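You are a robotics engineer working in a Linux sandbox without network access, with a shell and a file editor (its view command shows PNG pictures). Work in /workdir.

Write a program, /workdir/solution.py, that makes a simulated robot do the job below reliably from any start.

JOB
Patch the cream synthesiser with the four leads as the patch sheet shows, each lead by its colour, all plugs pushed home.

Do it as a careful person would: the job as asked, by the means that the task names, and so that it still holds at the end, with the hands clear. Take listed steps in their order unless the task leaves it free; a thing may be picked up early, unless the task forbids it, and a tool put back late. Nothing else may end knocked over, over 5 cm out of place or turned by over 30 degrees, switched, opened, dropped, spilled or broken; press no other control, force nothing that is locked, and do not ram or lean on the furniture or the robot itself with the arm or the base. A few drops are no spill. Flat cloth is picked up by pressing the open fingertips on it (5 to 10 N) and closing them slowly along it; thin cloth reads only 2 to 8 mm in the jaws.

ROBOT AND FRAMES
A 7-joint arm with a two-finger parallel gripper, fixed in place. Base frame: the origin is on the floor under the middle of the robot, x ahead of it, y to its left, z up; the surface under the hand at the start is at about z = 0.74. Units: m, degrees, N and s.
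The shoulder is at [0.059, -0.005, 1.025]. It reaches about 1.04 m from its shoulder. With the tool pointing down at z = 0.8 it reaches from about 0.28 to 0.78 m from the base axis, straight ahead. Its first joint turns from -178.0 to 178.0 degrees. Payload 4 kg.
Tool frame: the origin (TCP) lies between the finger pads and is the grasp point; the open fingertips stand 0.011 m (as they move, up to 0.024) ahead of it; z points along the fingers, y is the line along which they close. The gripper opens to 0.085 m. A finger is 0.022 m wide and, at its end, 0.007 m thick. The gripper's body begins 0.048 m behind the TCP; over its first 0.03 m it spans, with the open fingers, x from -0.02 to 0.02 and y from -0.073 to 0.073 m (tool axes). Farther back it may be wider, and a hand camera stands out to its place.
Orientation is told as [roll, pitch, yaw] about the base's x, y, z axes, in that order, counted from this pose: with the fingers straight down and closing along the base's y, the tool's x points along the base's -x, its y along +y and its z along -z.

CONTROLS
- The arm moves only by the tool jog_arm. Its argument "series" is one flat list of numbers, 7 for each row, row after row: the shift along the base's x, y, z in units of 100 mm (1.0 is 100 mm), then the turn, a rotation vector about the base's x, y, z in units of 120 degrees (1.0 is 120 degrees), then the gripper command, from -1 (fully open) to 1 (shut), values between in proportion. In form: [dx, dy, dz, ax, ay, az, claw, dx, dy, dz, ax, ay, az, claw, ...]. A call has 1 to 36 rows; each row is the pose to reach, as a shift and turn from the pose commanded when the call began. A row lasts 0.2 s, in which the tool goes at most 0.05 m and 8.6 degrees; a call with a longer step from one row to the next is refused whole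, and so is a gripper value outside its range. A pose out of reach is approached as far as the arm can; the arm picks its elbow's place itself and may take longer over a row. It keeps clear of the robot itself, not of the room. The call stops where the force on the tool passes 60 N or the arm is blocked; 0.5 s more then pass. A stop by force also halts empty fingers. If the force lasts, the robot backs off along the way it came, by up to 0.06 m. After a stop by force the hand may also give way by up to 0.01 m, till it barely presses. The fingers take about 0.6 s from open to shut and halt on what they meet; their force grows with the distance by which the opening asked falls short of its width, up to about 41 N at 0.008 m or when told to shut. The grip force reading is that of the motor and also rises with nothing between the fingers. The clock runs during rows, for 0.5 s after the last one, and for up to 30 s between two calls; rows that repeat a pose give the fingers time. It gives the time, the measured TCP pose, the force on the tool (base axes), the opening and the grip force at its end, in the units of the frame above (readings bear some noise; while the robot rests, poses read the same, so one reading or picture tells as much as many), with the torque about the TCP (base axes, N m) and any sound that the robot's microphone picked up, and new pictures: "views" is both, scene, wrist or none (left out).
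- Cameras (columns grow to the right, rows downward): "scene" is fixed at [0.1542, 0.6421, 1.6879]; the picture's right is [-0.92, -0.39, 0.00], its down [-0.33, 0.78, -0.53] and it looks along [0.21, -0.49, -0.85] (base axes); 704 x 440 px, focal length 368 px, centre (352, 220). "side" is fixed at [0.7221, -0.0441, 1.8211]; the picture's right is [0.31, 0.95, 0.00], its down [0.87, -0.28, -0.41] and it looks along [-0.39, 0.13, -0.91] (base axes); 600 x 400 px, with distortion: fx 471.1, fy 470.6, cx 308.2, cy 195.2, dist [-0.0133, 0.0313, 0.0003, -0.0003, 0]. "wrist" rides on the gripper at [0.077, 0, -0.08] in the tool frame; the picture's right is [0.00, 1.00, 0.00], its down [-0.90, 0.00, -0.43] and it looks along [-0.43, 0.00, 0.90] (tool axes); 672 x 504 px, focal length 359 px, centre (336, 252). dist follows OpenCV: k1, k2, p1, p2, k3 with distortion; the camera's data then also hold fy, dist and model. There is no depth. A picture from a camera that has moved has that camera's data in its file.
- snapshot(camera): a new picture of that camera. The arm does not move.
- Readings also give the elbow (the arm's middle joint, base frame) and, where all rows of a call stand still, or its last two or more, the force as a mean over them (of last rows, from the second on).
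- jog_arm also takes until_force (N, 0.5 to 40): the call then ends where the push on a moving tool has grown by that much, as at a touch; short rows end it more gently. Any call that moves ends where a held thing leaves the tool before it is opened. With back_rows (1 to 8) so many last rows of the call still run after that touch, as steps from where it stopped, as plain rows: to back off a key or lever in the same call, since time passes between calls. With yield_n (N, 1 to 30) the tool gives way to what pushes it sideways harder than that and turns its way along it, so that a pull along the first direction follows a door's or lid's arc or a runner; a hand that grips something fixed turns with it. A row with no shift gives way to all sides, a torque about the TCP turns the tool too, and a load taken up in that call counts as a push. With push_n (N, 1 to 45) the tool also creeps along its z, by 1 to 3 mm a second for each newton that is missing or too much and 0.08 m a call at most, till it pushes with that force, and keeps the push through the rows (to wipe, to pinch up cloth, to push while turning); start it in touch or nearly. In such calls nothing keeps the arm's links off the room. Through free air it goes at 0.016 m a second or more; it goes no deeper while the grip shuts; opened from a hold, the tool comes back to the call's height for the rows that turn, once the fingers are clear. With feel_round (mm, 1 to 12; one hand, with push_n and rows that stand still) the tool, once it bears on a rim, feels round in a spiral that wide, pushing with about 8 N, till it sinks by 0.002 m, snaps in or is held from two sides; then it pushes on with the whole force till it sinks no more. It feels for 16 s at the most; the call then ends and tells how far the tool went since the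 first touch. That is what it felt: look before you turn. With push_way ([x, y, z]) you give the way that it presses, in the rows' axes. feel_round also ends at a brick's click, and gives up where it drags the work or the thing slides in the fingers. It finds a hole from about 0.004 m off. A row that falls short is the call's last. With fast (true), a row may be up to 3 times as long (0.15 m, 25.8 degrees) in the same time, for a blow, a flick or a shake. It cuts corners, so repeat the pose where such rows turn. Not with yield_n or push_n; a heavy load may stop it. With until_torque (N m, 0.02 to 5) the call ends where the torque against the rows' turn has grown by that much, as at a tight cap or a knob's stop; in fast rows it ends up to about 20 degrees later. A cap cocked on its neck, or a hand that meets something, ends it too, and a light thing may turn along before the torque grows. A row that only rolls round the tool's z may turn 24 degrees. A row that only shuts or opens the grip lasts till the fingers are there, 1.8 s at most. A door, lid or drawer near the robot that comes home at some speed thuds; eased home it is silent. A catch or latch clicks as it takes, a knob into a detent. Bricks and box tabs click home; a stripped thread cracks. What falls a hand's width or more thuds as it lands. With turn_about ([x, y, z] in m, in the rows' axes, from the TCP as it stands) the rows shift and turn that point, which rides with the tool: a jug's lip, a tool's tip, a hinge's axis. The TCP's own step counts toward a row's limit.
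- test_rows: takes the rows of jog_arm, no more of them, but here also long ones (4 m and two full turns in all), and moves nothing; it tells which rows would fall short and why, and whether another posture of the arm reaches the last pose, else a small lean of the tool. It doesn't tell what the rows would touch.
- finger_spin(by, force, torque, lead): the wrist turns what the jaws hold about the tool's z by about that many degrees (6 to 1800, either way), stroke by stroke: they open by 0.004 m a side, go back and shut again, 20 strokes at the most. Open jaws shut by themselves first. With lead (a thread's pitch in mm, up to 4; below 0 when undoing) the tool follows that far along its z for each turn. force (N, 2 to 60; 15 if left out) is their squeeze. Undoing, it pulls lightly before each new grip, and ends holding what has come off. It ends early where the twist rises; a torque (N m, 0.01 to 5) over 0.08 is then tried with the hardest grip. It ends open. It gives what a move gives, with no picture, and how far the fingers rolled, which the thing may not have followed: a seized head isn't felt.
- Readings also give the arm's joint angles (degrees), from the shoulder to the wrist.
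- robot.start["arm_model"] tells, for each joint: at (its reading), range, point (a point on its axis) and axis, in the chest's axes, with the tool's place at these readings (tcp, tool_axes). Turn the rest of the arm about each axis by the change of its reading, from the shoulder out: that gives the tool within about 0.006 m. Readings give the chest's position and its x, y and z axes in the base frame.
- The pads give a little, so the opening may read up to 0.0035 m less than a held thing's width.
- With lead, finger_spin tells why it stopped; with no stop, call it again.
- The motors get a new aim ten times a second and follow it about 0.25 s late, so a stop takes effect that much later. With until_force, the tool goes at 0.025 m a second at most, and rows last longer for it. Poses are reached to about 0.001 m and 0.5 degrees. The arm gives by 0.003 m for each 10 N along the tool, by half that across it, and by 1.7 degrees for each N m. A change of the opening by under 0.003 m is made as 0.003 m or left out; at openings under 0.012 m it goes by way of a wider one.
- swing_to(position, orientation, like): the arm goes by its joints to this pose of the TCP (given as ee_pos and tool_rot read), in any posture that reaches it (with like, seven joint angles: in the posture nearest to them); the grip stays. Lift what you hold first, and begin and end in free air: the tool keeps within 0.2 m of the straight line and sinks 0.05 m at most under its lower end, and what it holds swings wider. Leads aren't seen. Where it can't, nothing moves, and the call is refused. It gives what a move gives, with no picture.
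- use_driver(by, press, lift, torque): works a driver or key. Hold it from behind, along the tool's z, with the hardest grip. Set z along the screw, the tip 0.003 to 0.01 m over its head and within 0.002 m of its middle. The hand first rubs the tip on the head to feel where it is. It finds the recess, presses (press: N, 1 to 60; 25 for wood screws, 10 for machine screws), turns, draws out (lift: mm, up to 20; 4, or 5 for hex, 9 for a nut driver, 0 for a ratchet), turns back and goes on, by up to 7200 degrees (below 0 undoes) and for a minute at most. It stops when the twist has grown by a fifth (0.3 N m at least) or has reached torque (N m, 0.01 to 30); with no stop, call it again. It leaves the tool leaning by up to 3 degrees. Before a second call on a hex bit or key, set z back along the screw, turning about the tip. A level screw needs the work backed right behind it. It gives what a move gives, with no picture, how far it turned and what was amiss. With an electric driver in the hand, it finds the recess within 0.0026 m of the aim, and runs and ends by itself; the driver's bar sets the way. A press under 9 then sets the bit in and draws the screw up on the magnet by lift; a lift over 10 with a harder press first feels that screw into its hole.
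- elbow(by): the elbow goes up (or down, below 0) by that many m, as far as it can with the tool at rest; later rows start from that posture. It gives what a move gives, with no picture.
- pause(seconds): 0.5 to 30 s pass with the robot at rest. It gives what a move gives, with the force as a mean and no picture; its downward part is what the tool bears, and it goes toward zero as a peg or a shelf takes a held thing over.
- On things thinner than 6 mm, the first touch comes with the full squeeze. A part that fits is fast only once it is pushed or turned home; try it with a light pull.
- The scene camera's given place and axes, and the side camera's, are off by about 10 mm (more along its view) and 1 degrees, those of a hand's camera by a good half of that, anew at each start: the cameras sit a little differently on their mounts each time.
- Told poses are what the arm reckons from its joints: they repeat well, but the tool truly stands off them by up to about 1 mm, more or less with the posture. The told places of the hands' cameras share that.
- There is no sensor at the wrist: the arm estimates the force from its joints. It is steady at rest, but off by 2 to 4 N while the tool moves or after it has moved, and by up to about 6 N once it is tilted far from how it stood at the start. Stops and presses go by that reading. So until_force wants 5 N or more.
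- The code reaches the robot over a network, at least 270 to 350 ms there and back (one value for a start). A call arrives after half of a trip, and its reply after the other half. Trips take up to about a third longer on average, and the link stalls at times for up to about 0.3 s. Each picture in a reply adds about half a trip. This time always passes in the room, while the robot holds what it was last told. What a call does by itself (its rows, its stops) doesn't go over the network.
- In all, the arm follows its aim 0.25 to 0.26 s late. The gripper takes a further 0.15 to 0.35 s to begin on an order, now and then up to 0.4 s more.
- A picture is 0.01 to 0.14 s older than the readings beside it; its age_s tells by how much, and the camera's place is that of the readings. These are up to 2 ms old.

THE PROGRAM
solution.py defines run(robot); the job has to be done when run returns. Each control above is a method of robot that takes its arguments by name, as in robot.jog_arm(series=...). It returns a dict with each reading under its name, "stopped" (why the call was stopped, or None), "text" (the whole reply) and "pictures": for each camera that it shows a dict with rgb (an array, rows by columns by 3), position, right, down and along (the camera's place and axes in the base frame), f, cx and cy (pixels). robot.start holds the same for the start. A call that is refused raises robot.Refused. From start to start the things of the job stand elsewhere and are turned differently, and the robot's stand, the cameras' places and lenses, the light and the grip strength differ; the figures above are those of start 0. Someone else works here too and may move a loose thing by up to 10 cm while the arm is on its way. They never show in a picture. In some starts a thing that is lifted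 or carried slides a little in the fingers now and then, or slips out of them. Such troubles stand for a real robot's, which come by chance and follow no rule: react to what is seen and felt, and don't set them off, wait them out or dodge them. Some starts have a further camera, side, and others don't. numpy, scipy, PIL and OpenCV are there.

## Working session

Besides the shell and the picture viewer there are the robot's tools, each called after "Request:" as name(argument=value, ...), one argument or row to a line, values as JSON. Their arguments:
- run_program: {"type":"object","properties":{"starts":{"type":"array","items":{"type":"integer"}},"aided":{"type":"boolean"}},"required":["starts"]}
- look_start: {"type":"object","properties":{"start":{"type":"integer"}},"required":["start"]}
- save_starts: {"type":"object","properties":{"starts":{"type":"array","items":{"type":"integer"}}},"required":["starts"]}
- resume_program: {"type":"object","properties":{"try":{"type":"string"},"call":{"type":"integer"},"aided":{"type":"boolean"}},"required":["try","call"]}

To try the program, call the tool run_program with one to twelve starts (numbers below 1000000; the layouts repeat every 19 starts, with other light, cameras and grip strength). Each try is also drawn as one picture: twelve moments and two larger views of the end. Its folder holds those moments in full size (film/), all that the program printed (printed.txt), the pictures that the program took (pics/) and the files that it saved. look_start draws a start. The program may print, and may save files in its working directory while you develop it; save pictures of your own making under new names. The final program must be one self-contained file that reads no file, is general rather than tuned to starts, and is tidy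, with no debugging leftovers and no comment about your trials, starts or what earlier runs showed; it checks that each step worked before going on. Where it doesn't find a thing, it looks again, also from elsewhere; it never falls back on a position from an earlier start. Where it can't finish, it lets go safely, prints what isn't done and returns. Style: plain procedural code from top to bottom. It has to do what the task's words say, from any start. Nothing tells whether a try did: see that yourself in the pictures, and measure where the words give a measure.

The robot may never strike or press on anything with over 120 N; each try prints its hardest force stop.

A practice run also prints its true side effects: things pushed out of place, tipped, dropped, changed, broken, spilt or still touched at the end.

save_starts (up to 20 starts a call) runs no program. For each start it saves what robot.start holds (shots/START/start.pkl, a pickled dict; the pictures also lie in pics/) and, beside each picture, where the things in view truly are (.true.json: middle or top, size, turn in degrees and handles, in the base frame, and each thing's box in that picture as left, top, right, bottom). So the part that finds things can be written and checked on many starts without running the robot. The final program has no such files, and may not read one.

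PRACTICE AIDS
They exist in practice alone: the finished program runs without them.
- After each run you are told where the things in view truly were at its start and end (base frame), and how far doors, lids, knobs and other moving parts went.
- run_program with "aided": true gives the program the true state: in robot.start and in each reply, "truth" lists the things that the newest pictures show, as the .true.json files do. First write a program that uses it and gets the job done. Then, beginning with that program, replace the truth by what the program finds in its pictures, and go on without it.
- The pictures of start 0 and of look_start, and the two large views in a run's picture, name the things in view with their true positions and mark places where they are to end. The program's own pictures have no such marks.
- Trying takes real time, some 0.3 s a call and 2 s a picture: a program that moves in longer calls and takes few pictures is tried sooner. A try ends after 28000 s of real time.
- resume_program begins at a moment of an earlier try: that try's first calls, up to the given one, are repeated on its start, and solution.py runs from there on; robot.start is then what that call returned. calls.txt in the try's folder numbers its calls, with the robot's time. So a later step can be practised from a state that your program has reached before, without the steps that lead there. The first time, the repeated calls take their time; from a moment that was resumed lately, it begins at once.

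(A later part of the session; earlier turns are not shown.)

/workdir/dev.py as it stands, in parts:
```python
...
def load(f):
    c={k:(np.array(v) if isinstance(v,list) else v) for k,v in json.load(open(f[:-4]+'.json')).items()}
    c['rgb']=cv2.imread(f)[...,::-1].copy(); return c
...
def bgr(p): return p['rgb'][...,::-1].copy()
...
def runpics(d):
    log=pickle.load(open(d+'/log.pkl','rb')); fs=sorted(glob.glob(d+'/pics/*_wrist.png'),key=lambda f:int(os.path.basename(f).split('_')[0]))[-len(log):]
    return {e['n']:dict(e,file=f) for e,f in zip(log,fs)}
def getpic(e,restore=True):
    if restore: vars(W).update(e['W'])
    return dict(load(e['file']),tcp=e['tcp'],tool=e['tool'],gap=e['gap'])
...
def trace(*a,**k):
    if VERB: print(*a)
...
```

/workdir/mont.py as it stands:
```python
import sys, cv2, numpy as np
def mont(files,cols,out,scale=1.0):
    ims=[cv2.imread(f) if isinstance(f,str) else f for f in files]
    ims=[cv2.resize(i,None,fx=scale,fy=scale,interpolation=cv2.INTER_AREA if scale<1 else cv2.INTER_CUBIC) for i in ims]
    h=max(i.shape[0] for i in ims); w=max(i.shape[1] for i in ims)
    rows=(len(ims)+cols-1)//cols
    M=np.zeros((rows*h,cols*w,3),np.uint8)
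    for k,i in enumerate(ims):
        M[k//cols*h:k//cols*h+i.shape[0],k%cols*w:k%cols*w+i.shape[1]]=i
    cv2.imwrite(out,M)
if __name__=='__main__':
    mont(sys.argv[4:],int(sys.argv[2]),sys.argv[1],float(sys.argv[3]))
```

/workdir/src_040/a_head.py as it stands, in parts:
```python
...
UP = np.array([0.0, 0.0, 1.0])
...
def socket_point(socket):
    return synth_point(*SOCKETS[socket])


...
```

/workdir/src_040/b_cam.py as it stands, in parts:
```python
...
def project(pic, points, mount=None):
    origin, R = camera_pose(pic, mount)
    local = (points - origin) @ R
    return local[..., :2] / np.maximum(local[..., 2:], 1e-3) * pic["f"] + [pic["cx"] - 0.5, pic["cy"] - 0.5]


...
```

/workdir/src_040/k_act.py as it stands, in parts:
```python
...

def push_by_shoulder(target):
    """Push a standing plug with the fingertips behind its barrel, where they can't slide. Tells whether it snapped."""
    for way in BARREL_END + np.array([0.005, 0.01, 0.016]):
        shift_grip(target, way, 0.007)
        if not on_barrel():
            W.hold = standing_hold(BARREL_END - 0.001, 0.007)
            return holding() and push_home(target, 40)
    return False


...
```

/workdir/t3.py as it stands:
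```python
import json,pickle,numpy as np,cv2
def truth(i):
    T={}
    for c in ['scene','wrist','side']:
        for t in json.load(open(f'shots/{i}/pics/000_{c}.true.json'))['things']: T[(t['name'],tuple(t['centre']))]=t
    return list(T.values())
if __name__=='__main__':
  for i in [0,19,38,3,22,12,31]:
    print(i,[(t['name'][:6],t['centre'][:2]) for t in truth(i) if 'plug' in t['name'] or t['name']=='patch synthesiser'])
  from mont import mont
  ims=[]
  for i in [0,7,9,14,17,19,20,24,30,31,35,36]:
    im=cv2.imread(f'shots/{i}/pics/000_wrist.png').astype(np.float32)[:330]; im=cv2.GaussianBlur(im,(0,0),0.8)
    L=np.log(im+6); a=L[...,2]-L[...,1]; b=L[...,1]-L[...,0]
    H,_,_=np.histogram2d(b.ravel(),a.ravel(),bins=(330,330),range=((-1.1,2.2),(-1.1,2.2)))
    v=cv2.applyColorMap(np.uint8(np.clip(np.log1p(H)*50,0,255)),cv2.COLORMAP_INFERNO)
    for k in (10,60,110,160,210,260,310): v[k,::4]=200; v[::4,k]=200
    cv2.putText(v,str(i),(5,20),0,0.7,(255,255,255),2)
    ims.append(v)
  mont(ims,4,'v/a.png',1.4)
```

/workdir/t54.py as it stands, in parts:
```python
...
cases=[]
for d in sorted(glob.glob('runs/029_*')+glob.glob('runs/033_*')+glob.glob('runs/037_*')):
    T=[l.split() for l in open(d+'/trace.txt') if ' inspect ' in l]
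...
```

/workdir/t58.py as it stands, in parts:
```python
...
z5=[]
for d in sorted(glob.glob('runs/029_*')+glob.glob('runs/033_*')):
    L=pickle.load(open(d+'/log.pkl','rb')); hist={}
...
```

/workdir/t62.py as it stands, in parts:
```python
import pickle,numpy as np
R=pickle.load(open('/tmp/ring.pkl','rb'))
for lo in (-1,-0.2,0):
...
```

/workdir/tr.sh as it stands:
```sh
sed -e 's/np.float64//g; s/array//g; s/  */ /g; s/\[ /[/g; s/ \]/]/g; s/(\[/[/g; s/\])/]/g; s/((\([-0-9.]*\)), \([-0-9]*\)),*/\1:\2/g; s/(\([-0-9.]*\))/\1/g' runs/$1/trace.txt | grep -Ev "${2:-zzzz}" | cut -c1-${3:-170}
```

Request:
run_program(
  starts=[87,88,89,90,91,92,93,94,95,96,97,98],
)

```text
start 87: the program ran to its end; ended at 1076 s after 506 calls; force stops 0; side effects: none; picture: runs/040_start87/film.png
truly, at the start (base frame, m): red patch lead middle [0.529, 0.524, 0.744]; red patch plug middle [0.414, 0.457, 0.747], turned 117.0 degrees; red patch plug middle [0.399, 0.495, 0.747], turned -74.0 degrees; blue patch lead middle [0.524, -0.079, 0.744]; blue patch plug middle [0.408, -0.143, 0.747], turned -165.0 degrees; blue patch plug middle [0.394, -0.106, 0.747], turned -76.0 degrees; yellow patch lead middle [0.43, -0.194, 0.744]; yellow patch plug middle [0.296, -0.188, 0.747], turned 86.0 degrees; yellow patch plug middle [0.304, -0.148, 0.747], turned -158.0 degrees; green patch lead middle [0.522, -0.29, 0.744]; green patch plug middle [0.389, -0.294, 0.747], turned 90.0 degrees; green patch plug middle [0.394, -0.254, 0.747], turned -104.0 degrees
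truly, at the end (base frame, m): red patch lead middle [0.398, 0.186, 0.834]; red patch plug middle [0.422, 0.2, 0.805], turned -48.0 degrees; red patch plug middle [0.397, 0.281, 0.805], turned -55.0 degrees; blue patch lead middle [0.388, 0.088, 0.848]; blue patch plug middle [0.472, 0.037, 0.805], turned 110.0 degrees; blue patch plug middle [0.38, 0.187, 0.805], turned -174.0 degrees; yellow patch lead middle [0.382, 0.12, 0.837]; yellow patch plug middle [0.447, 0.119, 0.805], turned -145.0 degrees; yellow patch plug middle [0.388, 0.012, 0.805], turned 105.0 degrees; green patch lead middle [0.35, 0.181, 0.834]; green patch plug middle [0.338, 0.174, 0.805], turned -44.0 degrees; green patch plug middle [0.404, 0.106, 0.805], turned 104.0 degrees
truly, parts that move: patch synthesiser amplifier knob turns from 0 (shut) to 270 (open) degrees: 135 at the start, 135 to 135 on the way, 135 at the end; patch synthesiser modulator knob turns from 0 (shut) to 270 (open) degrees: 135 at the start, 135 to 135 on the way, 135 at the end; patch synthesiser filter knob turns from 0 (shut) to 270 (open) degrees: 135 at the start, 135 to 135 on the way, 135 at the end; patch synthesiser oscillator knob turns from 0 (shut) to 270 (open) degrees: 135 at the start, 135 to 135 on the way, 135 at the end
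All four leads are patched.

start 88: the program ran to its end; ended at 1123 s after 513 calls; force stops 0; side effects: none; picture: runs/040_start88/film.png
truly, at the start (base frame, m): red patch lead middle [0.592, 0.576, 0.744]; red patch plug middle [0.467, 0.531, 0.747], turned 107.0 degrees; red patch plug middle [0.459, 0.57, 0.747], turned -84.0 degrees; blue patch lead middle [0.499, 0.023, 0.744]; blue patch plug middle [0.384, -0.044, 0.747], turned 118.0 degrees; blue patch plug middle [0.369, -0.007, 0.747], turned -75.0 degrees; yellow patch lead middle [0.496, -0.104, 0.744]; yellow patch plug middle [0.364, -0.13, 0.747], turned 117.0 degrees; yellow patch plug middle [0.364, -0.09, 0.747], turned -98.0 degrees; green patch lead middle [0.474, -0.176, 0.744]; green patch plug middle [0.344, -0.204, 0.747], turned 106.0 degrees; green patch plug middle [0.34, -0.164, 0.747], turned -96.0 degrees; patch synthesiser amplifier knob middle [0.52, 0.109, 0.807], turned to 135.0 degrees (shut 0.0, open 270.0); patch synthesiser modulator knob middle [0.549, 0.189, 0.807], turned to 135.0 degrees (shut 0.0, open 270.0); patch sheet middle [0.801, 0.156, 0.873], turned -91.0 degrees; patch synthesiser filter knob middle [0.579, 0.268, 0.807], turned to 135.0 degrees (shut 0.0, open 270.0)
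truly, at the end (base frame, m): red patch lead middle [0.593, 0.277, 0.837]; red patch plug middle [0.565, 0.364, 0.805], turned -53.0 degrees; red patch plug middle [0.536, 0.284, 0.805], turned 144.0 degrees; blue patch lead middle [0.484, 0.215, 0.839]; blue patch plug middle [0.477, 0.125, 0.805], turned 90.0 degrees; blue patch plug middle [0.494, 0.3, 0.805], turned -90.0 degrees; yellow patch lead middle [0.452, 0.227, 0.84]; yellow patch plug middle [0.394, 0.155, 0.805], turned 105.0 degrees; yellow patch plug middle [0.506, 0.204, 0.805], turned -68.0 degrees; green patch lead middle [0.487, 0.245, 0.847]; green patch plug middle [0.465, 0.22, 0.806], turned 89.0 degrees; green patch plug middle [0.453, 0.315, 0.805], turned 103.0 degrees
truly, parts that move: patch synthesiser amplifier knob turns from 0 (shut) to 270 (open) degrees: 135 at the start, 135 to 135 on the way, 135 at the end; patch synthesiser modulator knob turns from 0 (shut) to 270 (open) degrees: 135 at the start, 135 to 135 on the way, 135 at the end; patch synthesiser filter knob turns from 0 (shut) to 270 (open) degrees: 135 at the start, 135 to 135 on the way, 135 at the end; patch synthesiser oscillator knob turns from 0 (shut) to 270 (open) degrees: 135 at the start, 135 to 135 on the way, 135 at the end
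All four leads are patched.

start 89: the program ran to its end; ended at 1017 s after 469 calls; force stops 0; side effects: none; picture: runs/040_start89/film.png
truly, at the start (base frame, m): red patch lead middle [0.521, 0.469, 0.744]; red patch plug middle [0.387, 0.467, 0.747], turned 88.0 degrees; red patch plug middle [0.393, 0.507, 0.747], turned -103.0 degrees; blue patch lead middle [0.476, -0.103, 0.744]; blue patch plug middle [0.346, -0.133, 0.747], turned 100.0 degrees; blue patch plug middle [0.343, -0.093, 0.747], turned -92.0 degrees; yellow patch lead middle [0.433, -0.204, 0.744]; yellow patch plug middle [0.301, -0.227, 0.747], turned 107.0 degrees; yellow patch plug middle [0.301, -0.187, 0.747], turned -96.0 degrees; green patch lead middle [0.444, -0.28, 0.744]; green patch plug middle [0.313, -0.307, 0.747], turned 101.0 degrees; green patch plug middle [0.311, -0.267, 0.747], turned -94.0 degrees
truly, at the end (base frame, m): red patch lead middle [0.425, 0.203, 0.832]; red patch plug middle [0.415, 0.296, 0.805], turned -62.0 degrees; red patch plug middle [0.424, 0.212, 0.806], turned 101.0 degrees; blue patch lead middle [0.406, 0.127, 0.828]; blue patch plug middle [0.442, 0.043, 0.806], turned 109.0 degrees; blue patch plug middle [0.38, 0.207, 0.805], turned 64.0 degrees; yellow patch lead middle [0.364, 0.066, 0.835]; yellow patch plug middle [0.355, 0.034, 0.805], turned 117.0 degrees; yellow patch plug middle [0.433, 0.128, 0.807], turned 46.0 degrees; green patch lead middle [0.384, 0.169, 0.85]; green patch plug middle [0.389, 0.123, 0.805], turned 119.0 degrees; green patch plug middle [0.336, 0.203, 0.805], turned 79.0 degrees
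truly, parts that move: patch synthesiser amplifier knob turns from 0 (shut) to 270 (open) degrees: 135 at the start, 135 to 135 on the way, 135 at the end; patch synthesiser modulator knob turns from 0 (shut) to 270 (open) degrees: 135 at the start, 135 to 135 on the way, 135 at the end; patch synthesiser filter knob turns from 0 (shut) to 270 (open) degrees: 135 at the start, 135 to 135 on the way, 135 at the end; patch synthesiser oscillator knob turns from 0 (shut) to 270 (open) degrees: 135 at the start, 135 to 135 on the way, 135 at the end
All four leads are patched.

start 90: the program ran to its end; ended at 1063 s after 483 calls; force stops 0; side effects: none; picture: runs/040_start90/film.png
truly, at the start (base frame, m): red patch lead middle [0.395, 0.595, 0.744]; red patch plug middle [0.291, 0.512, 0.747], turned 126.0 degrees; red patch plug middle [0.271, 0.547, 0.747], turned -66.0 degrees; blue patch lead middle [0.478, -0.044, 0.744]; blue patch plug middle [0.343, -0.05, 0.747], turned 131.0 degrees; blue patch plug middle [0.349, -0.011, 0.747], turned -106.0 degrees; yellow patch lead middle [0.443, -0.112, 0.744]; yellow patch plug middle [0.311, -0.126, 0.747], turned 100.0 degrees; yellow patch plug middle [0.311, -0.086, 0.747], turned -98.0 degrees; green patch lead middle [0.426, -0.206, 0.744]; green patch plug middle [0.292, -0.204, 0.747], turned 88.0 degrees; green patch plug middle [0.299, -0.164, 0.747], turned -106.0 degrees; patch synthesiser oscillator knob middle [0.49, 0.355, 0.807], turned to 135.0 degrees (shut 0.0, open 270.0); patch synthesiser filter knob middle [0.503, 0.271, 0.807], turned to 135.0 degrees (shut 0.0, open 270.0); patch synthesiser middle [0.445, 0.22, 0.77], turned -82.0 degrees; patch synthesiser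 modulator knob middle [0.515, 0.187, 0.807], turned to 135.0 degrees (shut 0.0, open 270.0)
truly, at the end (base frame, m): red patch lead middle [0.388, 0.299, 0.833]; red patch plug middle [0.445, 0.348, 0.805], turned -65.0 degrees; red patch plug middle [0.457, 0.264, 0.805], turned -121.0 degrees; blue patch lead middle [0.454, 0.199, 0.823]; blue patch plug middle [0.481, 0.096, 0.805], turned 97.0 degrees; blue patch plug middle [0.413, 0.258, 0.805], turned 103.0 degrees; yellow patch lead middle [0.407, 0.127, 0.829]; yellow patch plug middle [0.394, 0.083, 0.805], turned 120.0 degrees; yellow patch plug middle [0.469, 0.18, 0.805], turned -30.0 degrees; green patch lead middle [0.378, 0.259, 0.836]; green patch plug middle [0.37, 0.252, 0.805], turned -48.0 degrees; green patch plug middle [0.425, 0.174, 0.805], turned 90.0 degrees
truly, parts that move: patch synthesiser oscillator knob turns from 0 (shut) to 270 (open) degrees: 135 at the start, 135 to 135 on the way, 135 at the end; patch synthesiser filter knob turns from 0 (shut) to 270 (open) degrees: 135 at the start, 135 to 135 on the way, 135 at the end; patch synthesiser modulator knob turns from 0 (shut) to 270 (open) degrees: 135 at the start, 135 to 135 on the way, 135 at the end; patch synthesiser amplifier knob turns from 0 (shut) to 270 (open) degrees: 135 at the start, 135 to 135 on the way, 135 at the end
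All four leads are patched.

start 91: the program ran to its end; ended at 1275 s after 582 calls; force stops 0; side effects: none; picture: runs/040_start91/film.png
truly, at the start (base frame, m): red patch lead middle [0.574, 0.421, 0.744]; red patch plug middle [0.444, 0.395, 0.747], turned 99.0 degrees; red patch plug middle [0.442, 0.435, 0.747], turned -93.0 degrees; blue patch lead middle [0.565, -0.211, 0.744]; blue patch plug middle [0.432, -0.194, 0.747], turned -110.0 degrees; blue patch plug middle [0.444, -0.156, 0.747], turned -122.0 degrees; yellow patch lead middle [0.546, -0.263, 0.745]; yellow patch plug middle [0.414, -0.28, 0.747], turned 99.0 degrees; yellow patch plug middle [0.414, -0.24, 0.747], turned -156.0 degrees; green patch lead middle [0.523, -0.339, 0.744]; green patch plug middle [0.39, -0.35, 0.747], turned 93.0 degrees; green patch plug middle [0.393, -0.31, 0.747], turned -100.0 degrees; patch synthesiser amplifier knob middle [0.556, -0.046, 0.807], turned to 135.0 degrees (shut 0.0, open 270.0); patch synthesiser modulator knob middle [0.576, 0.036, 0.807], turned to 135.0 degrees (shut 0.0, open 270.0)
truly, at the end (base frame, m): red patch lead middle [0.548, 0.199, 0.827]; red patch plug middle [0.551, 0.13, 0.805], turned 107.0 degrees; red patch plug middle [0.57, 0.212, 0.805], turned -72.0 degrees; blue patch lead middle [0.521, 0.058, 0.845]; blue patch plug middle [0.508, 0.14, 0.805], turned -43.0 degrees; blue patch plug middle [0.512, -0.036, 0.805], turned 101.0 degrees; yellow patch lead middle [0.531, -0.04, 0.869]; yellow patch plug middle [0.426, -0.016, 0.806], turned 87.0 degrees; yellow patch plug middle [0.531, 0.047, 0.806], turned -35.0 degrees; green patch lead middle [0.489, 0.079, 0.85]; green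 patch plug middle [0.465, 0.15, 0.805], turned -100.0 degrees; green patch plug middle [0.488, 0.057, 0.805], turned 89.0 degrees
truly, parts that move: patch synthesiser amplifier knob turns from 0 (shut) to 270 (open) degrees: 135 at the start, 135 to 135 on the way, 135 at the end; patch synthesiser modulator knob turns from 0 (shut) to 270 (open) degrees: 135 at the start, 135 to 135 on the way, 135 at the end; patch synthesiser filter knob turns from 0 (shut) to 270 (open) degrees: 135 at the start, 135 to 135 on the way, 135 at the end; patch synthesiser oscillator knob turns from 0 (shut) to 270 (open) degrees: 135 at the start, 135 to 135 on the way, 135 at the end
All four leads are patched.

start 92: the program ran to its end; ended at 1055 s after 498 calls; force stops 0; side effects: none; picture: runs/040_start92/film.png
truly, at the start (base frame, m): red patch lead middle [0.507, 0.55, 0.744]; red patch plug middle [0.392, 0.482, 0.747], turned 118.0 degrees; red patch plug middle [0.377, 0.519, 0.747], turned -73.0 degrees; blue patch lead middle [0.482, -0.095, 0.744]; blue patch plug middle [0.349, -0.11, 0.747], turned 120.0 degrees; blue patch plug middle [0.351, -0.07, 0.747], turned -99.0 degrees; yellow patch lead middle [0.496, -0.156, 0.747]; yellow patch plug middle [0.364, -0.18, 0.747], turned 92.0 degrees; yellow patch plug middle [0.364, -0.14, 0.747], turned 106.0 degrees; green patch lead middle [0.563, -0.208, 0.744]; green patch plug middle [0.439, -0.256, 0.747], turned 117.0 degrees; green patch plug middle [0.429, -0.217, 0.747], turned 108.0 degrees; patch synthesiser middle [0.499, 0.166, 0.77], turned -107.0 degrees; patch synthesiser filter knob middle [0.573, 0.188, 0.807], turned to 135.0 degrees (shut 0.0, open 270.0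); patch synthesiser oscillator knob middle [0.598, 0.269, 0.807], turned to 135.0 degrees (shut 0.0, open 270.0); patch synthesiser modulator knob middle [0.548, 0.107, 0.807], turned to 135.0 degrees (shut 0.0, open 270.0)
truly, at the end (base frame, m): red patch lead middle [0.515, 0.27, 0.833]; red patch plug middle [0.529, 0.201, 0.805], turned -89.0 degrees; red patch plug middle [0.554, 0.283, 0.805], turned -69.0 degrees; blue patch lead middle [0.465, 0.138, 0.839]; blue patch plug middle [0.487, 0.214, 0.805], turned -144.0 degrees; blue patch plug middle [0.479, 0.039, 0.805], turned 89.0 degrees; yellow patch lead middle [0.43, 0.157, 0.887]; yellow patch plug middle [0.504, 0.12, 0.805], turned 143.0 degrees; yellow patch plug middle [0.395, 0.065, 0.805], turned 88.0 degrees; green patch lead middle [0.391, 0.202, 0.877]; green patch plug middle [0.445, 0.227, 0.806], turned -98.0 degrees; green patch plug middle [0.462, 0.133, 0.805], turned 108.0 degrees
truly, parts that move: patch synthesiser filter knob turns from 0 (shut) to 270 (open) degrees: 135 at the start, 135 to 135 on the way, 135 at the end; patch synthesiser oscillator knob turns from 0 (shut) to 270 (open) degrees: 135 at the start, 135 to 135 on the way, 135 at the end; patch synthesiser modulator knob turns from 0 (shut) to 270 (open) degrees: 135 at the start, 135 to 135 on the way, 135 at the end; patch synthesiser amplifier knob turns from 0 (shut) to 270 (open) degrees: 135 at the start, 135 to 135 on the way, 135 at the end
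All four leads are patched.

start 93: the program ran to its end; ended at 1186 s after 559 calls; force stops 0; side effects: none; picture: runs/040_start93/film.png
truly, at the start (base frame, m): red patch lead middle [0.476, 0.434, 0.744]; red patch plug middle [0.351, 0.479, 0.747], turned 67.0 degrees; red patch plug middle [0.37, 0.515, 0.747], turned -124.0 degrees; blue patch lead middle [0.43, -0.153, 0.746]; blue patch plug middle [0.296, -0.155, 0.747], turned 82.0 degrees; blue patch plug middle [0.304, -0.115, 0.747], turned -138.0 degrees; yellow patch lead middle [0.522, -0.206, 0.745]; yellow patch plug middle [0.39, -0.229, 0.747], turned -98.0 degrees; yellow patch plug middle [0.39, -0.189, 0.747], turned 94.0 degrees; green patch lead middle [0.464, -0.267, 0.744]; green patch plug middle [0.339, -0.309, 0.747], turned -153.0 degrees; green patch plug middle [0.33, -0.27, 0.747], turned 107.0 degrees; patch synthesiser amplifier knob middle [0.489, -0.012, 0.807], turned to 135.0 degrees (shut 0.0, open 270.0); patch synthesiser modulator knob middle [0.497, 0.072, 0.807], turned to 135.0 degrees (shut 0.0, open 270.0); patch synthesiser filter knob middle [0.506, 0.157, 0.807], turned to 135.0 degrees (shut 0.0, open 270.0); patch synthesiser middle [0.438, 0.121, 0.77], turned -96.0 degrees
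truly, at the end (base frame, m): red patch lead middle [0.437, 0.158, 0.836]; red patch plug middle [0.46, 0.162, 0.805], turned 41.0 degrees; red patch plug middle [0.469, 0.246, 0.805], turned -67.0 degrees; blue patch lead middle [0.458, 0.085, 0.834]; blue patch plug middle [0.443, -0.007, 0.805], turned 98.0 degrees; blue patch plug middle [0.416, 0.166, 0.805], turned 167.0 degrees; yellow patch lead middle [0.442, 0.064, 0.853]; yellow patch plug middle [0.355, 0.002, 0.805], turned -26.0 degrees; yellow patch plug middle [0.451, 0.077, 0.805], turned 30.0 degrees; green patch lead middle [0.41, 0.116, 0.845]; green patch plug middle [0.408, 0.082, 0.805], turned 113.0 degrees; green patch plug middle [0.373, 0.171, 0.805], turned 63.0 degrees
truly, parts that move: patch synthesiser amplifier knob turns from 0 (shut) to 270 (open) degrees: 135 at the start, 135 to 135 on the way, 135 at the end; patch synthesiser modulator knob turns from 0 (shut) to 270 (open) degrees: 135 at the start, 135 to 135 on the way, 135 at the end; patch synthesiser filter knob turns from 0 (shut) to 270 (open) degrees: 135 at the start, 135 to 135 on the way, 135 at the end; patch synthesiser oscillator knob turns from 0 (shut) to 270 (open) degrees: 135 at the start, 135 to 135 on the way, 135 at the end
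All four leads are patched.

start 94: the program ran to its end; ended at 1119 s after 492 calls; force stops 0; side effects: none; picture: runs/040_start94/film.png
truly, at the start (base frame, m): red patch lead middle [0.468, 0.409, 0.744]; red patch plug middle [0.337, 0.389, 0.747], turned 96.0 degrees; red patch plug middle [0.337, 0.429, 0.747], turned -95.0 degrees; blue patch lead middle [0.496, -0.188, 0.744]; blue patch plug middle [0.364, -0.212, 0.747], turned 102.0 degrees; blue patch plug middle [0.364, -0.172, 0.747], turned -97.0 degrees; yellow patch lead middle [0.497, -0.259, 0.744]; yellow patch plug middle [0.364, -0.28, 0.747], turned 110.0 degrees; yellow patch plug middle [0.364, -0.24, 0.747], turned -116.0 degrees; green patch lead middle [0.494, -0.329, 0.744]; green patch plug middle [0.362, -0.351, 0.747], turned 101.0 degrees; green patch plug middle [0.36, -0.311, 0.747], turned -100.0 degrees; patch synthesiser filter knob middle [0.525, 0.087, 0.807], turned to 135.0 degrees (shut 0.0, open 270.0); patch synthesiser oscillator knob middle [0.547, 0.169, 0.807], turned to 135.0 degrees (shut 0.0, open 270.0); patch synthesiser modulator knob middle [0.504, 0.005, 0.807], turned to 135.0 degrees (shut 0.0, open 270.0); patch synthesiser middle [0.453, 0.062, 0.77], turned -105.0 degrees
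truly, at the end (base frame, m): red patch lead middle [0.464, 0.177, 0.921]; red patch plug middle [0.502, 0.181, 0.806], turned -89.0 degrees; red patch plug middle [0.481, 0.099, 0.806], turned -168.0 degrees; blue patch lead middle [0.422, 0.033, 0.835]; blue patch plug middle [0.438, 0.11, 0.805], turned -129.0 degrees; blue patch plug middle [0.438, -0.066, 0.805], turned 99.0 degrees; yellow patch lead middle [0.373, 0.044, 0.871]; yellow patch plug middle [0.46, 0.016, 0.805], turned 173.0 degrees; yellow patch plug middle [0.353, -0.044, 0.805], turned 106.0 degrees; green patch lead middle [0.363, 0.098, 0.837]; green patch plug middle [0.396, 0.121, 0.805], turned -18.0 degrees; green patch plug middle [0.417, 0.027, 0.805], turned 100.0 degrees
truly, parts that move: patch synthesiser filter knob turns from 0 (shut) to 270 (open) degrees: 135 at the start, 135 to 135 on the way, 135 at the end; patch synthesiser oscillator knob turns from 0 (shut) to 270 (open) degrees: 135 at the start, 135 to 135 on the way, 135 at the end; patch synthesiser modulator knob turns from 0 (shut) to 270 (open) degrees: 135 at the start, 135 to 135 on the way, 135 at the end; patch synthesiser amplifier knob turns from 0 (shut) to 270 (open) degrees: 135 at the start, 135 to 135 on the way, 135 at the end
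All four leads are patched.

start 95: the program ran to its end; ended at 1084 s after 477 calls; force stops 0; side effects: none; picture: runs/040_start95/film.png
truly, at the start (base frame, m): red patch lead middle [0.457, 0.488, 0.744]; red patch plug middle [0.344, 0.418, 0.747], turned 119.0 degrees; red patch plug middle [0.328, 0.455, 0.747], turned -72.0 degrees; blue patch lead middle [0.427, -0.17, 0.744]; blue patch plug middle [0.297, -0.196, 0.747], turned 102.0 degrees; blue patch plug middle [0.295, -0.156, 0.747], turned -94.0 degrees; yellow patch lead middle [0.444, -0.246, 0.744]; yellow patch plug middle [0.313, -0.276, 0.747], turned 106.0 degrees; yellow patch plug middle [0.31, -0.236, 0.747], turned -96.0 degrees; green patch lead middle [0.441, -0.321, 0.744]; green patch plug middle [0.311, -0.351, 0.747], turned 103.0 degrees; green patch plug middle [0.308, -0.311, 0.747], turned -101.0 degrees; patch synthesiser oscillator knob middle [0.493, 0.183, 0.807], turned to 135.0 degrees (shut 0.0, open 270.0); patch synthesiser filter knob middle [0.483, 0.099, 0.807], turned to 135.0 degrees (shut 0.0, open 270.0); patch synthesiser modulator knob middle [0.473, 0.014, 0.807], turned to 135.0 degrees (shut 0.0, open 270.0); patch synthesiser middle [0.415, 0.064, 0.77], turned -97.0 degrees
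truly, at the end (base frame, m): red patch lead middle [0.431, 0.087, 0.844]; red patch plug middle [0.448, 0.188, 0.805], turned -75.0 degrees; red patch plug middle [0.438, 0.104, 0.805], turned 99.0 degrees; blue patch lead middle [0.405, 0.031, 0.826]; blue patch plug middle [0.418, -0.065, 0.805], turned 82.0 degrees; blue patch plug middle [0.394, 0.109, 0.805], turned 49.0 degrees; yellow patch lead middle [0.405, -0.031, 0.842]; yellow patch plug middle [0.33, -0.055, 0.805], turned 104.0 degrees; yellow patch plug middle [0.428, 0.019, 0.805], turned 28.0 degrees; green patch lead middle [0.363, 0.118, 0.833]; green patch plug middle [0.35, 0.114, 0.805], turned -82.0 degrees; green patch plug middle [0.384, 0.025, 0.805], turned 89.0 degrees
truly, parts that move: patch synthesiser oscillator knob turns from 0 (shut) to 270 (open) degrees: 135 at the start, 135 to 135 on the way, 135 at the end; patch synthesiser filter knob turns from 0 (shut) to 270 (open) degrees: 135 at the start, 135 to 135 on the way, 135 at the end; patch synthesiser modulator knob turns from 0 (shut) to 270 (open) degrees: 135 at the start, 135 to 135 on the way, 135 at the end; patch synthesiser amplifier knob turns from 0 (shut) to 270 (open) degrees: 135 at the start, 135 to 135 on the way, 135 at the end
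All four leads are patched.

start 96: the program ran to its end; ended at 1405 s after 682 calls; force stops 0; side effects: none; picture: runs/040_start96/film.png
truly, at the start (base frame, m): red patch lead middle [0.615, 0.487, 0.744]; red patch plug middle [0.482, 0.477, 0.747], turned 91.0 degrees; red patch plug middle [0.485, 0.517, 0.747], turned -100.0 degrees; blue patch lead middle [0.61, -0.014, 0.744]; blue patch plug middle [0.503, -0.093, 0.747], turned 124.0 degrees; blue patch plug middle [0.484, -0.058, 0.747], turned -68.0 degrees; yellow patch lead middle [0.539, -0.144, 0.744]; yellow patch plug middle [0.407, -0.163, 0.747], turned 96.0 degrees; yellow patch plug middle [0.407, -0.123, 0.747], turned -96.0 degrees; green patch lead middle [0.582, -0.255, 0.744]; green patch plug middle [0.449, -0.248, 0.747], turned 85.0 degrees; green patch plug middle [0.457, -0.209, 0.747], turned -108.0 degrees
truly, at the end (base frame, m): red patch lead middle [0.514, 0.279, 0.835]; red patch plug middle [0.54, 0.359, 0.805], turned -131.0 degrees; red patch plug middle [0.551, 0.275, 0.805], turned 27.0 degrees; blue patch lead middle [0.5, 0.209, 0.837]; blue patch plug middle [0.573, 0.107, 0.805], turned 113.0 degrees; blue patch plug middle [0.507, 0.269, 0.805], turned -54.0 degrees; yellow patch lead middle [0.488, 0.185, 0.855]; yellow patch plug middle [0.562, 0.191, 0.805], turned -18.0 degrees; yellow patch plug middle [0.485, 0.095, 0.805], turned 121.0 degrees; green patch lead middle [0.484, 0.184, 0.841]; green patch plug middle [0.518, 0.185, 0.805], turned 132.0 degrees; green patch plug middle [0.463, 0.264, 0.805], turned 85.0 degrees
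truly, parts that move: patch synthesiser filter knob turns from 0 (shut) to 270 (open) degrees: 135 at the start, 135 to 135 on the way, 135 at the end; patch synthesiser modulator knob turns from 0 (shut) to 270 (open) degrees: 135 at the start, 135 to 135 on the way, 135 at the end; patch synthesiser oscillator knob turns from 0 (shut) to 270 (open) degrees: 135 at the start, 135 to 135 on the way, 135 at the end; patch synthesiser amplifier knob turns from 0 (shut) to 270 (open) degrees: 135 at the start, 135 to 135 on the way, 135 at the end
All four leads are patched.

start 97: the program ran to its end; ended at 1017 s after 472 calls; force stops 0; side effects: none; picture: runs/040_start97/film.png
truly, at the start (base frame, m): red patch lead middle [0.464, 0.458, 0.744]; red patch plug middle [0.333, 0.483, 0.747], turned 76.0 degrees; red patch plug middle [0.347, 0.521, 0.747], turned -115.0 degrees; blue patch lead middle [0.511, -0.132, 0.744]; blue patch plug middle [0.38, -0.157, 0.747], turned 99.0 degrees; blue patch plug middle [0.379, -0.117, 0.747], turned -94.0 degrees; yellow patch lead middle [0.496, -0.207, 0.744]; yellow patch plug middle [0.364, -0.23, 0.747], turned 110.0 degrees; yellow patch plug middle [0.364, -0.19, 0.747], turned -122.0 degrees; green patch lead middle [0.52, -0.279, 0.744]; green patch plug middle [0.39, -0.308, 0.747], turned 104.0 degrees; green patch plug middle [0.386, -0.268, 0.747], turned -90.0 degrees; patch synthesiser amplifier knob middle [0.546, 0.045, 0.807], turned to 135.0 degrees (shut 0.0, open 270.0); patch synthesiser modulator knob middle [0.524, 0.127, 0.807], turned to 135.0 degrees (shut 0.0, open 270.0); patch sheet middle [0.773, 0.043, 0.873], turned -81.0 degrees; patch synthesiser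 middle [0.451, 0.152, 0.77], turned -75.0 degrees
truly, at the end (base frame, m): red patch lead middle [0.474, 0.185, 0.839]; red patch plug middle [0.435, 0.279, 0.805], turned -58.0 degrees; red patch plug middle [0.457, 0.198, 0.806], turned -134.0 degrees; blue patch lead middle [0.404, 0.094, 0.834]; blue patch plug middle [0.415, 0.186, 0.805], turned -87.0 degrees; blue patch plug middle [0.502, 0.033, 0.805], turned 94.0 degrees; yellow patch lead middle [0.422, 0.049, 0.833]; yellow patch plug middle [0.417, 0.01, 0.805], turned 103.0 degrees; yellow patch plug middle [0.48, 0.115, 0.805], turned 30.0 degrees; green patch lead middle [0.437, 0.127, 0.839]; green patch plug middle [0.373, 0.174, 0.805], turned -63.0 degrees; green patch plug middle [0.437, 0.104, 0.805], turned 103.0 degrees
truly, parts that move: patch synthesiser amplifier knob turns from 0 (shut) to 270 (open) degrees: 135 at the start, 135 to 135 on the way, 135 at the end; patch synthesiser modulator knob turns from 0 (shut) to 270 (open) degrees: 135 at the start, 135 to 135 on the way, 135 at the end; patch synthesiser filter knob turns from 0 (shut) to 270 (open) degrees: 135 at the start, 135 to 135 on the way, 135 at the end; patch synthesiser oscillator knob turns from 0 (shut) to 270 (open) degrees: 135 at the start, 135 to 135 on the way, 135 at the end
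All four leads are patched.

start 98: the program ran to its end; ended at 1028 s after 471 calls; force stops 0; side effects: none; picture: runs/040_start98/film.png
truly, at the start (base frame, m): red patch lead middle [0.599, 0.576, 0.744]; red patch plug middle [0.48, 0.516, 0.747], turned 114.0 degrees; red patch plug middle [0.467, 0.554, 0.747], turned -78.0 degrees; blue patch lead middle [0.526, -0.066, 0.744]; blue patch plug middle [0.394, -0.086, 0.747], turned 96.0 degrees; blue patch plug middle [0.394, -0.046, 0.747], turned -96.0 degrees; yellow patch lead middle [0.547, -0.147, 0.744]; yellow patch plug middle [0.416, -0.173, 0.747], turned 99.0 degrees; yellow patch plug middle [0.414, -0.133, 0.747], turned -93.0 degrees; green patch lead middle [0.502, -0.236, 0.744]; green patch plug middle [0.37, -0.259, 0.747], turned 98.0 degrees; green patch plug middle [0.369, -0.219, 0.747], turned -95.0 degrees
truly, at the end (base frame, m): red patch lead middle [0.451, 0.227, 0.826]; red patch plug middle [0.471, 0.237, 0.805], turned 25.0 degrees; red patch plug middle [0.444, 0.318, 0.805], turned -63.0 degrees; blue patch lead middle [0.478, 0.124, 0.828]; blue patch plug middle [0.525, 0.076, 0.805], turned 119.0 degrees; blue patch plug middle [0.429, 0.223, 0.805], turned -46.0 degrees; yellow patch lead middle [0.445, 0.091, 0.831]; yellow patch plug middle [0.441, 0.048, 0.805], turned 118.0 degrees; yellow patch plug middle [0.498, 0.157, 0.805], turned -16.0 degrees; green patch lead middle [0.462, 0.223, 0.886]; green patch plug middle [0.387, 0.209, 0.805], turned 121.0 degrees; green patch plug middle [0.456, 0.143, 0.805], turned 92.0 degrees
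truly, parts that move: patch synthesiser amplifier knob turns from 0 (shut) to 270 (open) degrees: 135 at the start, 135 to 135 on the way, 135 at the end; patch synthesiser filter knob turns from 0 (shut) to 270 (open) degrees: 135 at the start, 135 to 135 on the way, 135 at the end; patch synthesiser modulator knob turns from 0 (shut) to 270 (open) degrees: 135 at the start, 135 to 135 on the way, 135 at the end; patch synthesiser oscillator knob turns from 0 (shut) to 270 (open) degrees: 135 at the start, 135 to 135 on the way, 135 at the end
All four leads are patched.
```

```bash
cd /workdir; for d in runs/040_*; do echo -n "$d: "; awk '$3~/^[A-Z]+[0-9]?$/ && $3!="TEXT"{printf "%s@%s ",$3,$1}' $d/trace.txt; echo -n " | "; grep ' ring ' $d/trace.txt | awk '{printf "%s%s%s ",$4,$5,$6}'; echo; done; grep -n "pushed\|stays\|inspect" runs/040_start89/trace.txt | sed 's/np.float64//g' | cut -c1-330
```

```text
runs/040_start87: REFUSED@67 REFUSED@67 REFUSED@67 REFUSED@194 REFUSED@194 REFUSED@194 REGRIP@251 REFUSED@263 REFUSED@263 REFUSED@263 REFUSED@431 REFUSED@431 REFUSED@431  | (3,0)0.0003 (1,1)0.0003 (3,2)0.0003 (2,0)0.0 (0,0)0.0 (1,0)0.0 (2,1)0.0 (1,2)0.0003 
runs/040_start88: REGRIP@265 REGRIP@352  | (0,0)0.0 (1,0)-0.0002 (3,0)0.0003 (1,1)0.0005 (3,2)0.001 (2,0)-0.0002 (2,1)0.0005 (1,2)0.0003 (0,0)0.0 (1,0)0.0 (3,0)-0.0005 (1,1)0.0003 (2,0)-0.0002 (2,1)0.0005 (1,2)0.0003 (3,2)0.0003 
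runs/040_start89: REGRIP@227  | (3,0)0.0005 (1,1)0.0 (0,0)0.0 (1,0)0.0003 (3,2)0.0003 (2,0)None (2,1)0.0 (1,2)0.0 
runs/040_start90: TAUT@125  | (3,0)0.0 (1,1)0.0 (3,2)0.0 (2,0)0.0 (0,0)0.0 (1,0)-0.0002 (2,1)0.0 (1,2)0.0 
runs/040_start91: NOPLAN@78 LEANSTOP@263 LEANSTOP@294 REGRIP@353 SNAG@365 SNAG@371 SNAG@376 SNAG@382 REGRIP@552  | (3,0)0.0 (0,0)0.0 (1,0)0.0 (3,2)0.0003 (2,0)0.0 (2,1)0.0 (1,2)0.0 (3,0)0.0 (0,0)0.0 (1,0)-0.0002 (3,2)0.0003 (2,0)0.0003 (2,1)0.0 (1,2)0.0003 (1,1)0.0 
runs/040_start92: REGRIP@127 REGRIP@354  | (3,0)0.0003 (1,1)-0.0002 (0,0)-0.0002 (1,0)-0.0002 (3,2)0.0003 (2,0)-0.0002 (2,1)0.0 (1,2)0.0003 
runs/040_start93: NOPLAN@157 REGRIP@514 REFUSED@547 REFUSED@547 REFUSED@547  | (3,0)-0.0002 (1,1)-0.0002 (0,0)-0.0002 (1,0)0.0 (2,1)0.0 (1,2)0.0 (3,0)0.0005 (1,1)0.0 (0,0)-0.0002 (1,0)None (2,1)0.0 (1,2)0.0003 (3,2)0.0 (2,0)0.0 
runs/040_start94: SNAG@359 SNAG@364 SNAG@369 SNAG@375 SNAG@380  | (3,0)0.0005 (1,1)0.0 (3,2)0.0003 (2,0)-0.0002 (0,0)-0.0002 (1,0)-0.0002 (2,1)0.0 (1,2)0.0 
runs/040_start95: LEANSTOP@109 REGRIP@362  | (3,0)0.0003 (1,1)0.0 (3,2)0.0003 (2,0)0.0 (0,0)-0.0002 (1,0)0.0 (2,1)0.0 (1,2)0.0 
runs/040_start96: NOSLID@54 REGRIP@162 TRAPPED@424 REGRIP@443 TRAPPED@470 REGRIP@493  | (0,0)0.0 (1,0)0.0003 (3,0)-0.0002 (1,1)0.0013 (3,2)0.0 (2,0)0.0 (2,1)0.0 (1,2)0.0005 (0,0)0.0 (1,0)0.0 (3,0)-0.0002 (3,2)0.0 (2,0)0.0 (2,1)0.0 (1,2)0.0003 (1,1)0.0005 
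runs/040_start97: MOVED@55 MOVED@134 MOVED@192 REGRIP@247 MOVED@281 MOVED@303 REGRIP@359  | (3,0)0.0 (1,1)0.0 (3,2)0.0 (2,0)0.0 (0,0)0.0 (1,0)None (2,1)0.0 (1,2)0.0003 
runs/040_start98: REGRIP@125  | (3,0)0.0 (1,1)0.0 (3,2)0.0003 (2,0)0.0 (0,0)-0.0002 (1,0)0.0 (2,1)0.0 (1,2)0.0003 
17:60 138 pushed True [((7.4), 6), ((4.3), 6), ((1.5), 5)] [-0.0002 -0.     -0.0295] [ 1.8  0.9 13.9]
38:125 274 pushed True [((8.3), 7), ((4.4), 6), ((1.9), 8)] [-0.0003 -0.0003 -0.0296] [-1.7 -0.1 13.9]
55:164 367 pushed True [((8.6), 8), ((6.1), 7), ((2.9), 8)] [-0.0001  0.0001 -0.0295] [-3.4  0.  14.7]
76:233 509 pushed False [((8.1), 8), ((7.2), 13), ((6.5), 17), ((5.8), 20), ((0.0), 15), ((-2.7), 16)] [ 0.0001  0.     -0.0337] [ 1.  -1.  15.2]
79:240 518 pushed True [((11.1), 13)] [-0.     -0.0001 -0.0209] [-0.5  0.2 12.9]
80:243 522 stays 0.0005 0.6694495
97:278 602 pushed True [((9.3), 11), ((6.5), 10), ((3.6), 11), ((1.6), 14)] [-0.0004  0.0004 -0.0294] [ 0.3 -0.7 25.6]
118:347 739 pushed True [((9.1), 10), ((7.9), 14), ((7.2), 20), ((6.8), 23), ((2.6), 22), ((-3.6), 14)] [ 0.0007 -0.0003 -0.0346] [-2.6  0.9 21.8]
135:383 819 pushed True [((8.6), 9), ((6.0), 10), ((3.4), 10), ((1.6), 13)] [-0.0003 -0.0001 -0.0295] [ 0.1 -0.7 22.1]
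155:445 955 pushed True [((9.3), 10), ((6.5), 9), ((3.7), 11), ((1.4), 11)] [ 0.0007 -0.0011 -0.0296] [-3.4 -0.1 23. ]
157:467 1011 inspect 5 [((3, 0), (0.0005), (0.6937)), ((1, 1), (-0.0005), (0.6809)), ((0, 0), (0.0), (0.6995)), ((1, 0), (0.0), (0.6817)), ((3, 2), (0.0), (0.6473)), ((2, 0), (0.0005), (0.5718)), ((2, 1), (0.0), (0.6564)), ((1, 2), (-0.0005), (0.6795))]
```

```bash
cd /workdir; cat > t63.py <<'EOF'
exec(open('dev.py').read())
d='runs/'+sys.argv[1]; s=eval(sys.argv[2]); P=runpics(d); ims=[]
for n in eval(sys.argv[3]):
    n=max(k for k in P if k<=n); p=getpic(P[n])
    c=project(p,socket_point(s)+0.015*UP).astype(int); h=int(sys.argv[4]) if len(sys.argv)>4 else 50
    im=np.pad(bgr(p),((200,200),(200,200),(0,0)))[c[1]+200-h:c[1]+200+h,c[0]+200-h:c[0]+200+h]
    im=cv2.resize(im,(300,300),interpolation=cv2.INTER_CUBIC); cv2.putText(im,str(n),(5,22),0,0.8,(255,0,255),2); ims.append(im)
mont(ims,5,'v/a.png',1)
EOF
sed -n '98,121p' runs/040_start89/trace.txt | sed 's/np.float64//g' | cut -c1-200; python3 t63.py 040_start89 "(2,0)" "[336,352,355,358,458,461,463,465,467,469]"
```

```text
289 626 wires 3 {'blue': 0.112, 'red': 0.08, 'yellow': 0.064}
295 640 survey yellow [(array([ 0.2936, -0.1535,  0.7471]), array([-0.53, -0.85, -0.01]), (0.75))]
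295 640 plan 2.7856 (30, False, 0, 0.046) 0.024 True (2, 0) [   8.   30.   15.  130.   31.   39. -144.]
301 657 again 0.8849 1.0 0.7728
304 664 gripped 0.0136 [-0.3 -0.7 -0.5]
309 676 carried True 0.0136
316 687 slid [-0.0003  0.0012 -0.0029] [ True  True  True] 0
318 690 leant 0.014 [-2.7 -1.   1.5] -0.0001
320 694 hold 0.9088 [0.0227 0.0013 0.0626] 55.4515
327 705 corner -0.0078 [ 0.185 -0.105] 18 0.0 False [-2.2 -0.2 -0.7]
336 720 hold 0.8836 [0.0234 0.0009 0.062 ] 56.1039
336 720 holes 6 True
336 720 offset [-0.0001  0.      0.    ] 6
336 720 aim [0.0006 0.0001 0.0547] 0.3304
338 724 hold 0.8917 [0.0231 0.0008 0.0621] 55.877
338 724 holes 5 True
338 724 offset [-0.0003 -0.0002  0.    ] 5
338 724 aim [0.0001 0.0007 0.0157] 0.1662
340 729 entered [ 0.0001 -0.0002 -0.0106] [0.1 1.  5.1]
346 738 TEXT None : snap
347 739 pushed True [((9.1), 10), ((7.9), 14), ((7.2), 20), ((6.8), 23), ((2.6), 22), ((-3.6), 14)] [ 0.0007 -0.0003 -0.0346] [-2.6  0.9 21.8]
358 763 wires 3 {'blue': 0.068, 'red': 0.08, 'yellow': 0.073}
363 776 survey green [(array([ 0.3228, -0.306 ,  0.7472]), array([-1.  , -0.05, -0.01]), (0.85)), (array([ 0.3208, -0.2659,  0.747 ]), array([-1.  , -0.06, -0.  ]), (0.84))]
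363 776 plan 1.3656 (55, False, 0, 0.046) 0.024 False (2, 1) [ -21.   63.   16.   70.   16.   94. -148.]
```

View /workdir/v/a.png

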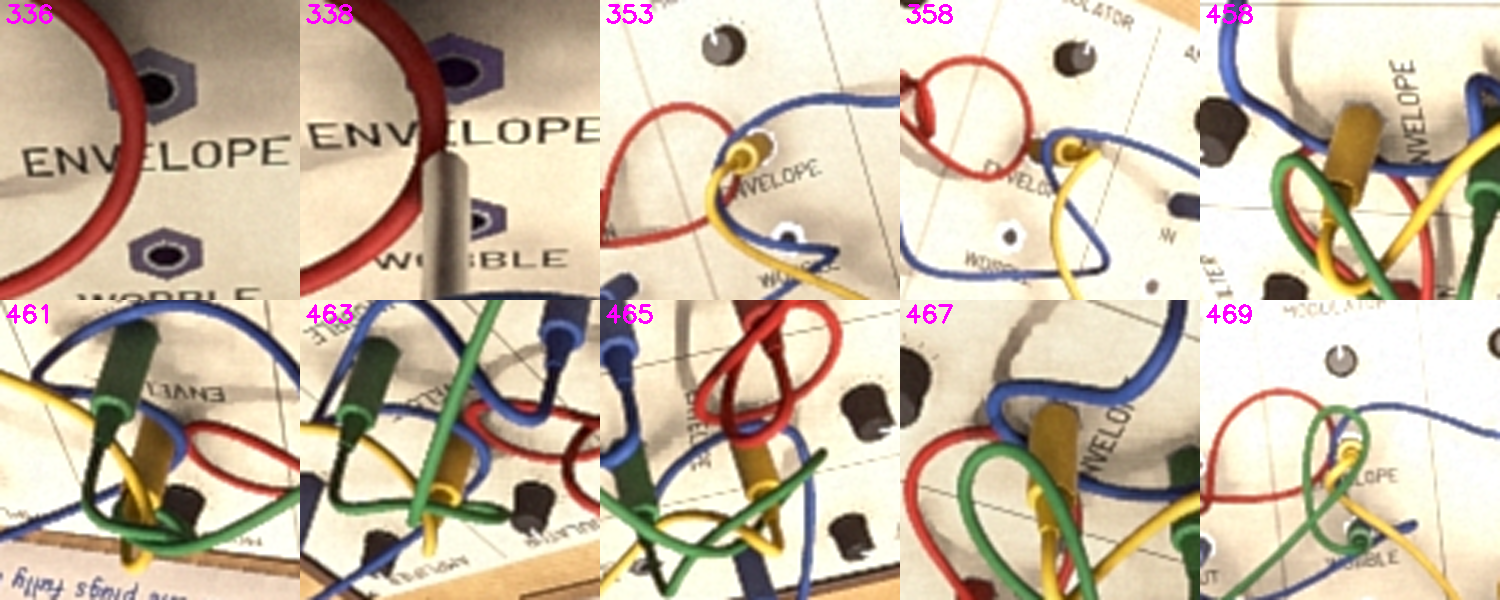

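```bash
cd /workdir; cat > t64.py <<'EOF'
exec(open('dev.py').read())
import re
R=pickle.load(open('/tmp/ring.pkl','rb')); ring={}
for name,s,h,r in R:
    m=np.maximum(r,-0.2).mean(0); ring[name,s]=h[m.argmax()]*1000 if m.max()>0.2 else np.nan
rows=[]
for d in sorted(glob.glob('runs/029_*')+glob.glob('runs/033_*')+glob.glob('runs/037_*')+glob.glob('runs/040_*')):
    sock=None; last={}; sh=False; seen=False
    for l in open(d+'/trace.txt'):
        l=l.replace('np.float64',''); t=l.split()
        if len(t)<3: continue
        if t[2]=='plan':
            m=re.search(r'(True|False) (\(\d, \d\))',l); sock=eval(m.group(2)) if m else None
        if t[2]=='entered': sh=False
        if t[2]=='shifted': sh=True
        if t[2]=='ring':
            s=eval(t[3]+t[4]); seen=True
            if (d[5:],s) not in ring: ring[d[5:],s]=np.nan if t[5]=='None' else float(t[5])*1000
        if t[2]=='pushed' and t[3]=='True' and sock and sock not in last:
            v=[np.array(x.split(),float) for x in re.findall(r'\[([-\d. ]+)\]',l)]
            last[sock]=(v[-2][2]*1000,v[-1][2],np.hypot(*v[-1][:2]),sh)
    for s,v in last.items(): rows.append((d[5:],s,*v,ring.get((d[5:],s),np.nan)))
A=np.array([r[2:] for r in rows],float); print(len(A))
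for lo,hi in ((-50,-33),(-33,-32),(-32,-31),(-31,-30),(-30,-29),(-29,-27),(-27,0)):
    k=(A[:,0]>=lo)&(A[:,0]<hi)&(A[:,3]==0); print(lo,hi,k.sum(),np.nanmean(A[k,4]).round(2),(A[k,4]>0.7).sum(),np.isnan(A[k,4]).sum())
k=A[:,3]==1; print('shoulder',k.sum(),np.nanmean(A[k,4]).round(2),(A[k,4]>0.7).sum())
for r in rows:
    if r[-1]>0.7: print(r[:2],np.round(np.array(r[2:],float),1))
EOF
python3 t64.py 2>/dev/null
```

```text
383
-50 -33 19 0.18 1 3
-33 -32 7 0.0 0 1
-32 -31 24 0.13 1 1
-31 -30 84 0.08 2 6
-30 -29 208 0.05 5 13
-29 -27 8 0.13 0 0
-27 0 0 nan 0 0
shoulder 33 0.11 1
('029_start52', (1, 0)) [-30.2  25.9   4.5   0.    1.3]
('029_start54', (3, 0)) [-29.9  21.8   4.5   0.    1. ]
('033_start65', (1, 1)) [-31.7  19.5   7.3   0.    1.3]
('033_start73', (3, 0)) [-29.6  15.5   3.5   0.    0.8]
('033_start73', (0, 0)) [-24.2  25.7  10.8   1.    0.8]
('037_start75', (1, 0)) [-29.7  20.2   5.4   0.    1.8]
('037_start78', (2, 0)) [-29.4  17.9   5.    0.    0.8]
('037_start81', (1, 2)) [-29.8  21.5   4.2   0.    0.8]
('040_start88', (3, 2)) [-30.1  14.    2.9   0.    1. ]
('040_start96', (1, 1)) [-33.7  35.6  10.8   0.    1.3]
```

```bash
cd /workdir; grep -B3 -A2 MOVED runs/040_start97/trace.txt | sed 's/np.float64//g' | cut -c1-190; grep known runs/040_start97/trace.txt | cut -c1-150
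```

```text
53 125 offset [0.0009 0.0012 0.    ] 12
53 125 aim [-0.0024 -0.001   0.0562] 0.4634
55 129 hold 0.8183 [0.022  0.0017 0.0629] 54.8773
55 129 MOVED 0.35383102 True [ 0.0008  0.0019  0.     -0.0009]
55 129 holes 12 True
55 129 offset [ 0.     -0.0002  0.    ] 13
--
116 254 hold 0.8692 [0.0211 0.0014 0.0619] 56.9647
123 266 corner 0.0146 [0.185 0.105] 15 0.5 False [2.1 1.2 0.2]
134 282 hold 0.8305 [0.019  0.0011 0.0616] 55.6853
134 282 MOVED 0.45402065 True [-0.0015 -0.0022  0.     -0.0013]
134 282 holes 10 True
134 282 offset [0. 0. 0.] 11
--
177 379 entered [ 0.0006 -0.0001 -0.0123] [ 1.2 -0.6  4.8]
180 384 TEXT None : snap
181 386 pushed True [((7.3), 5), ((4.3), 4), ((1.3), 5)] [ 0.0007 -0.0003 -0.0298] [ 0.4  0.1 13.3]
192 412 MOVED 0.64363235 True [0.0001 0.0021 0.     0.004 ]
192 412 wires 3 {'blue': 0.087, 'yellow': 0.065}
199 426 survey yellow [(array([ 0.3545, -0.1601,  0.7473]), array([-0.54, -0.84, -0.02]), (0.83))]
--
274 584 gripped 0.014 [ 0.6 -3.1  1.3]
276 588 hold 0.8502 [ 0.0246 -0.0001  0.0634] 53.6792
281 599 hold 0.9415 [0.0229 0.0002 0.0623] 52.967
281 599 MOVED 0.36761442 True [ 0.0012 -0.003   0.     -0.0021]
281 599 holes 7 True
281 599 offset [0.     0.0007 0.    ] 6
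--
287 609 entered [-0.0002  0.0004 -0.0113] [0.  0.5 6.2]
291 616 TEXT None : snap
292 617 pushed True [((10.9), 10), ((7.8), 10), ((4.2), 10), ((1.7), 10)] [ 0.0003  0.0001 -0.0297] [-1.2 -0.7 20.4]
303 645 MOVED 0.62873024 True [-0.0005  0.0021  0.      0.0038]
303 645 wires 3 {'blue': 0.079, 'yellow': 0.068, 'red': 0.075}
308 656 survey red [(array([0.4129, 0.4473, 0.7479]), array([-0.62,  0.78, -0.  ]), (0.82))]
29 69 known [ 0.4489  0.15    0.7979 -1.3123] [ 0.0051 -0.0066 -0.0021  0.0116 -0.0209 -0.0002] {'red': [(0, 0), (1, 0)], 'blue': [(1, 1), (3, 0)], 'y
```

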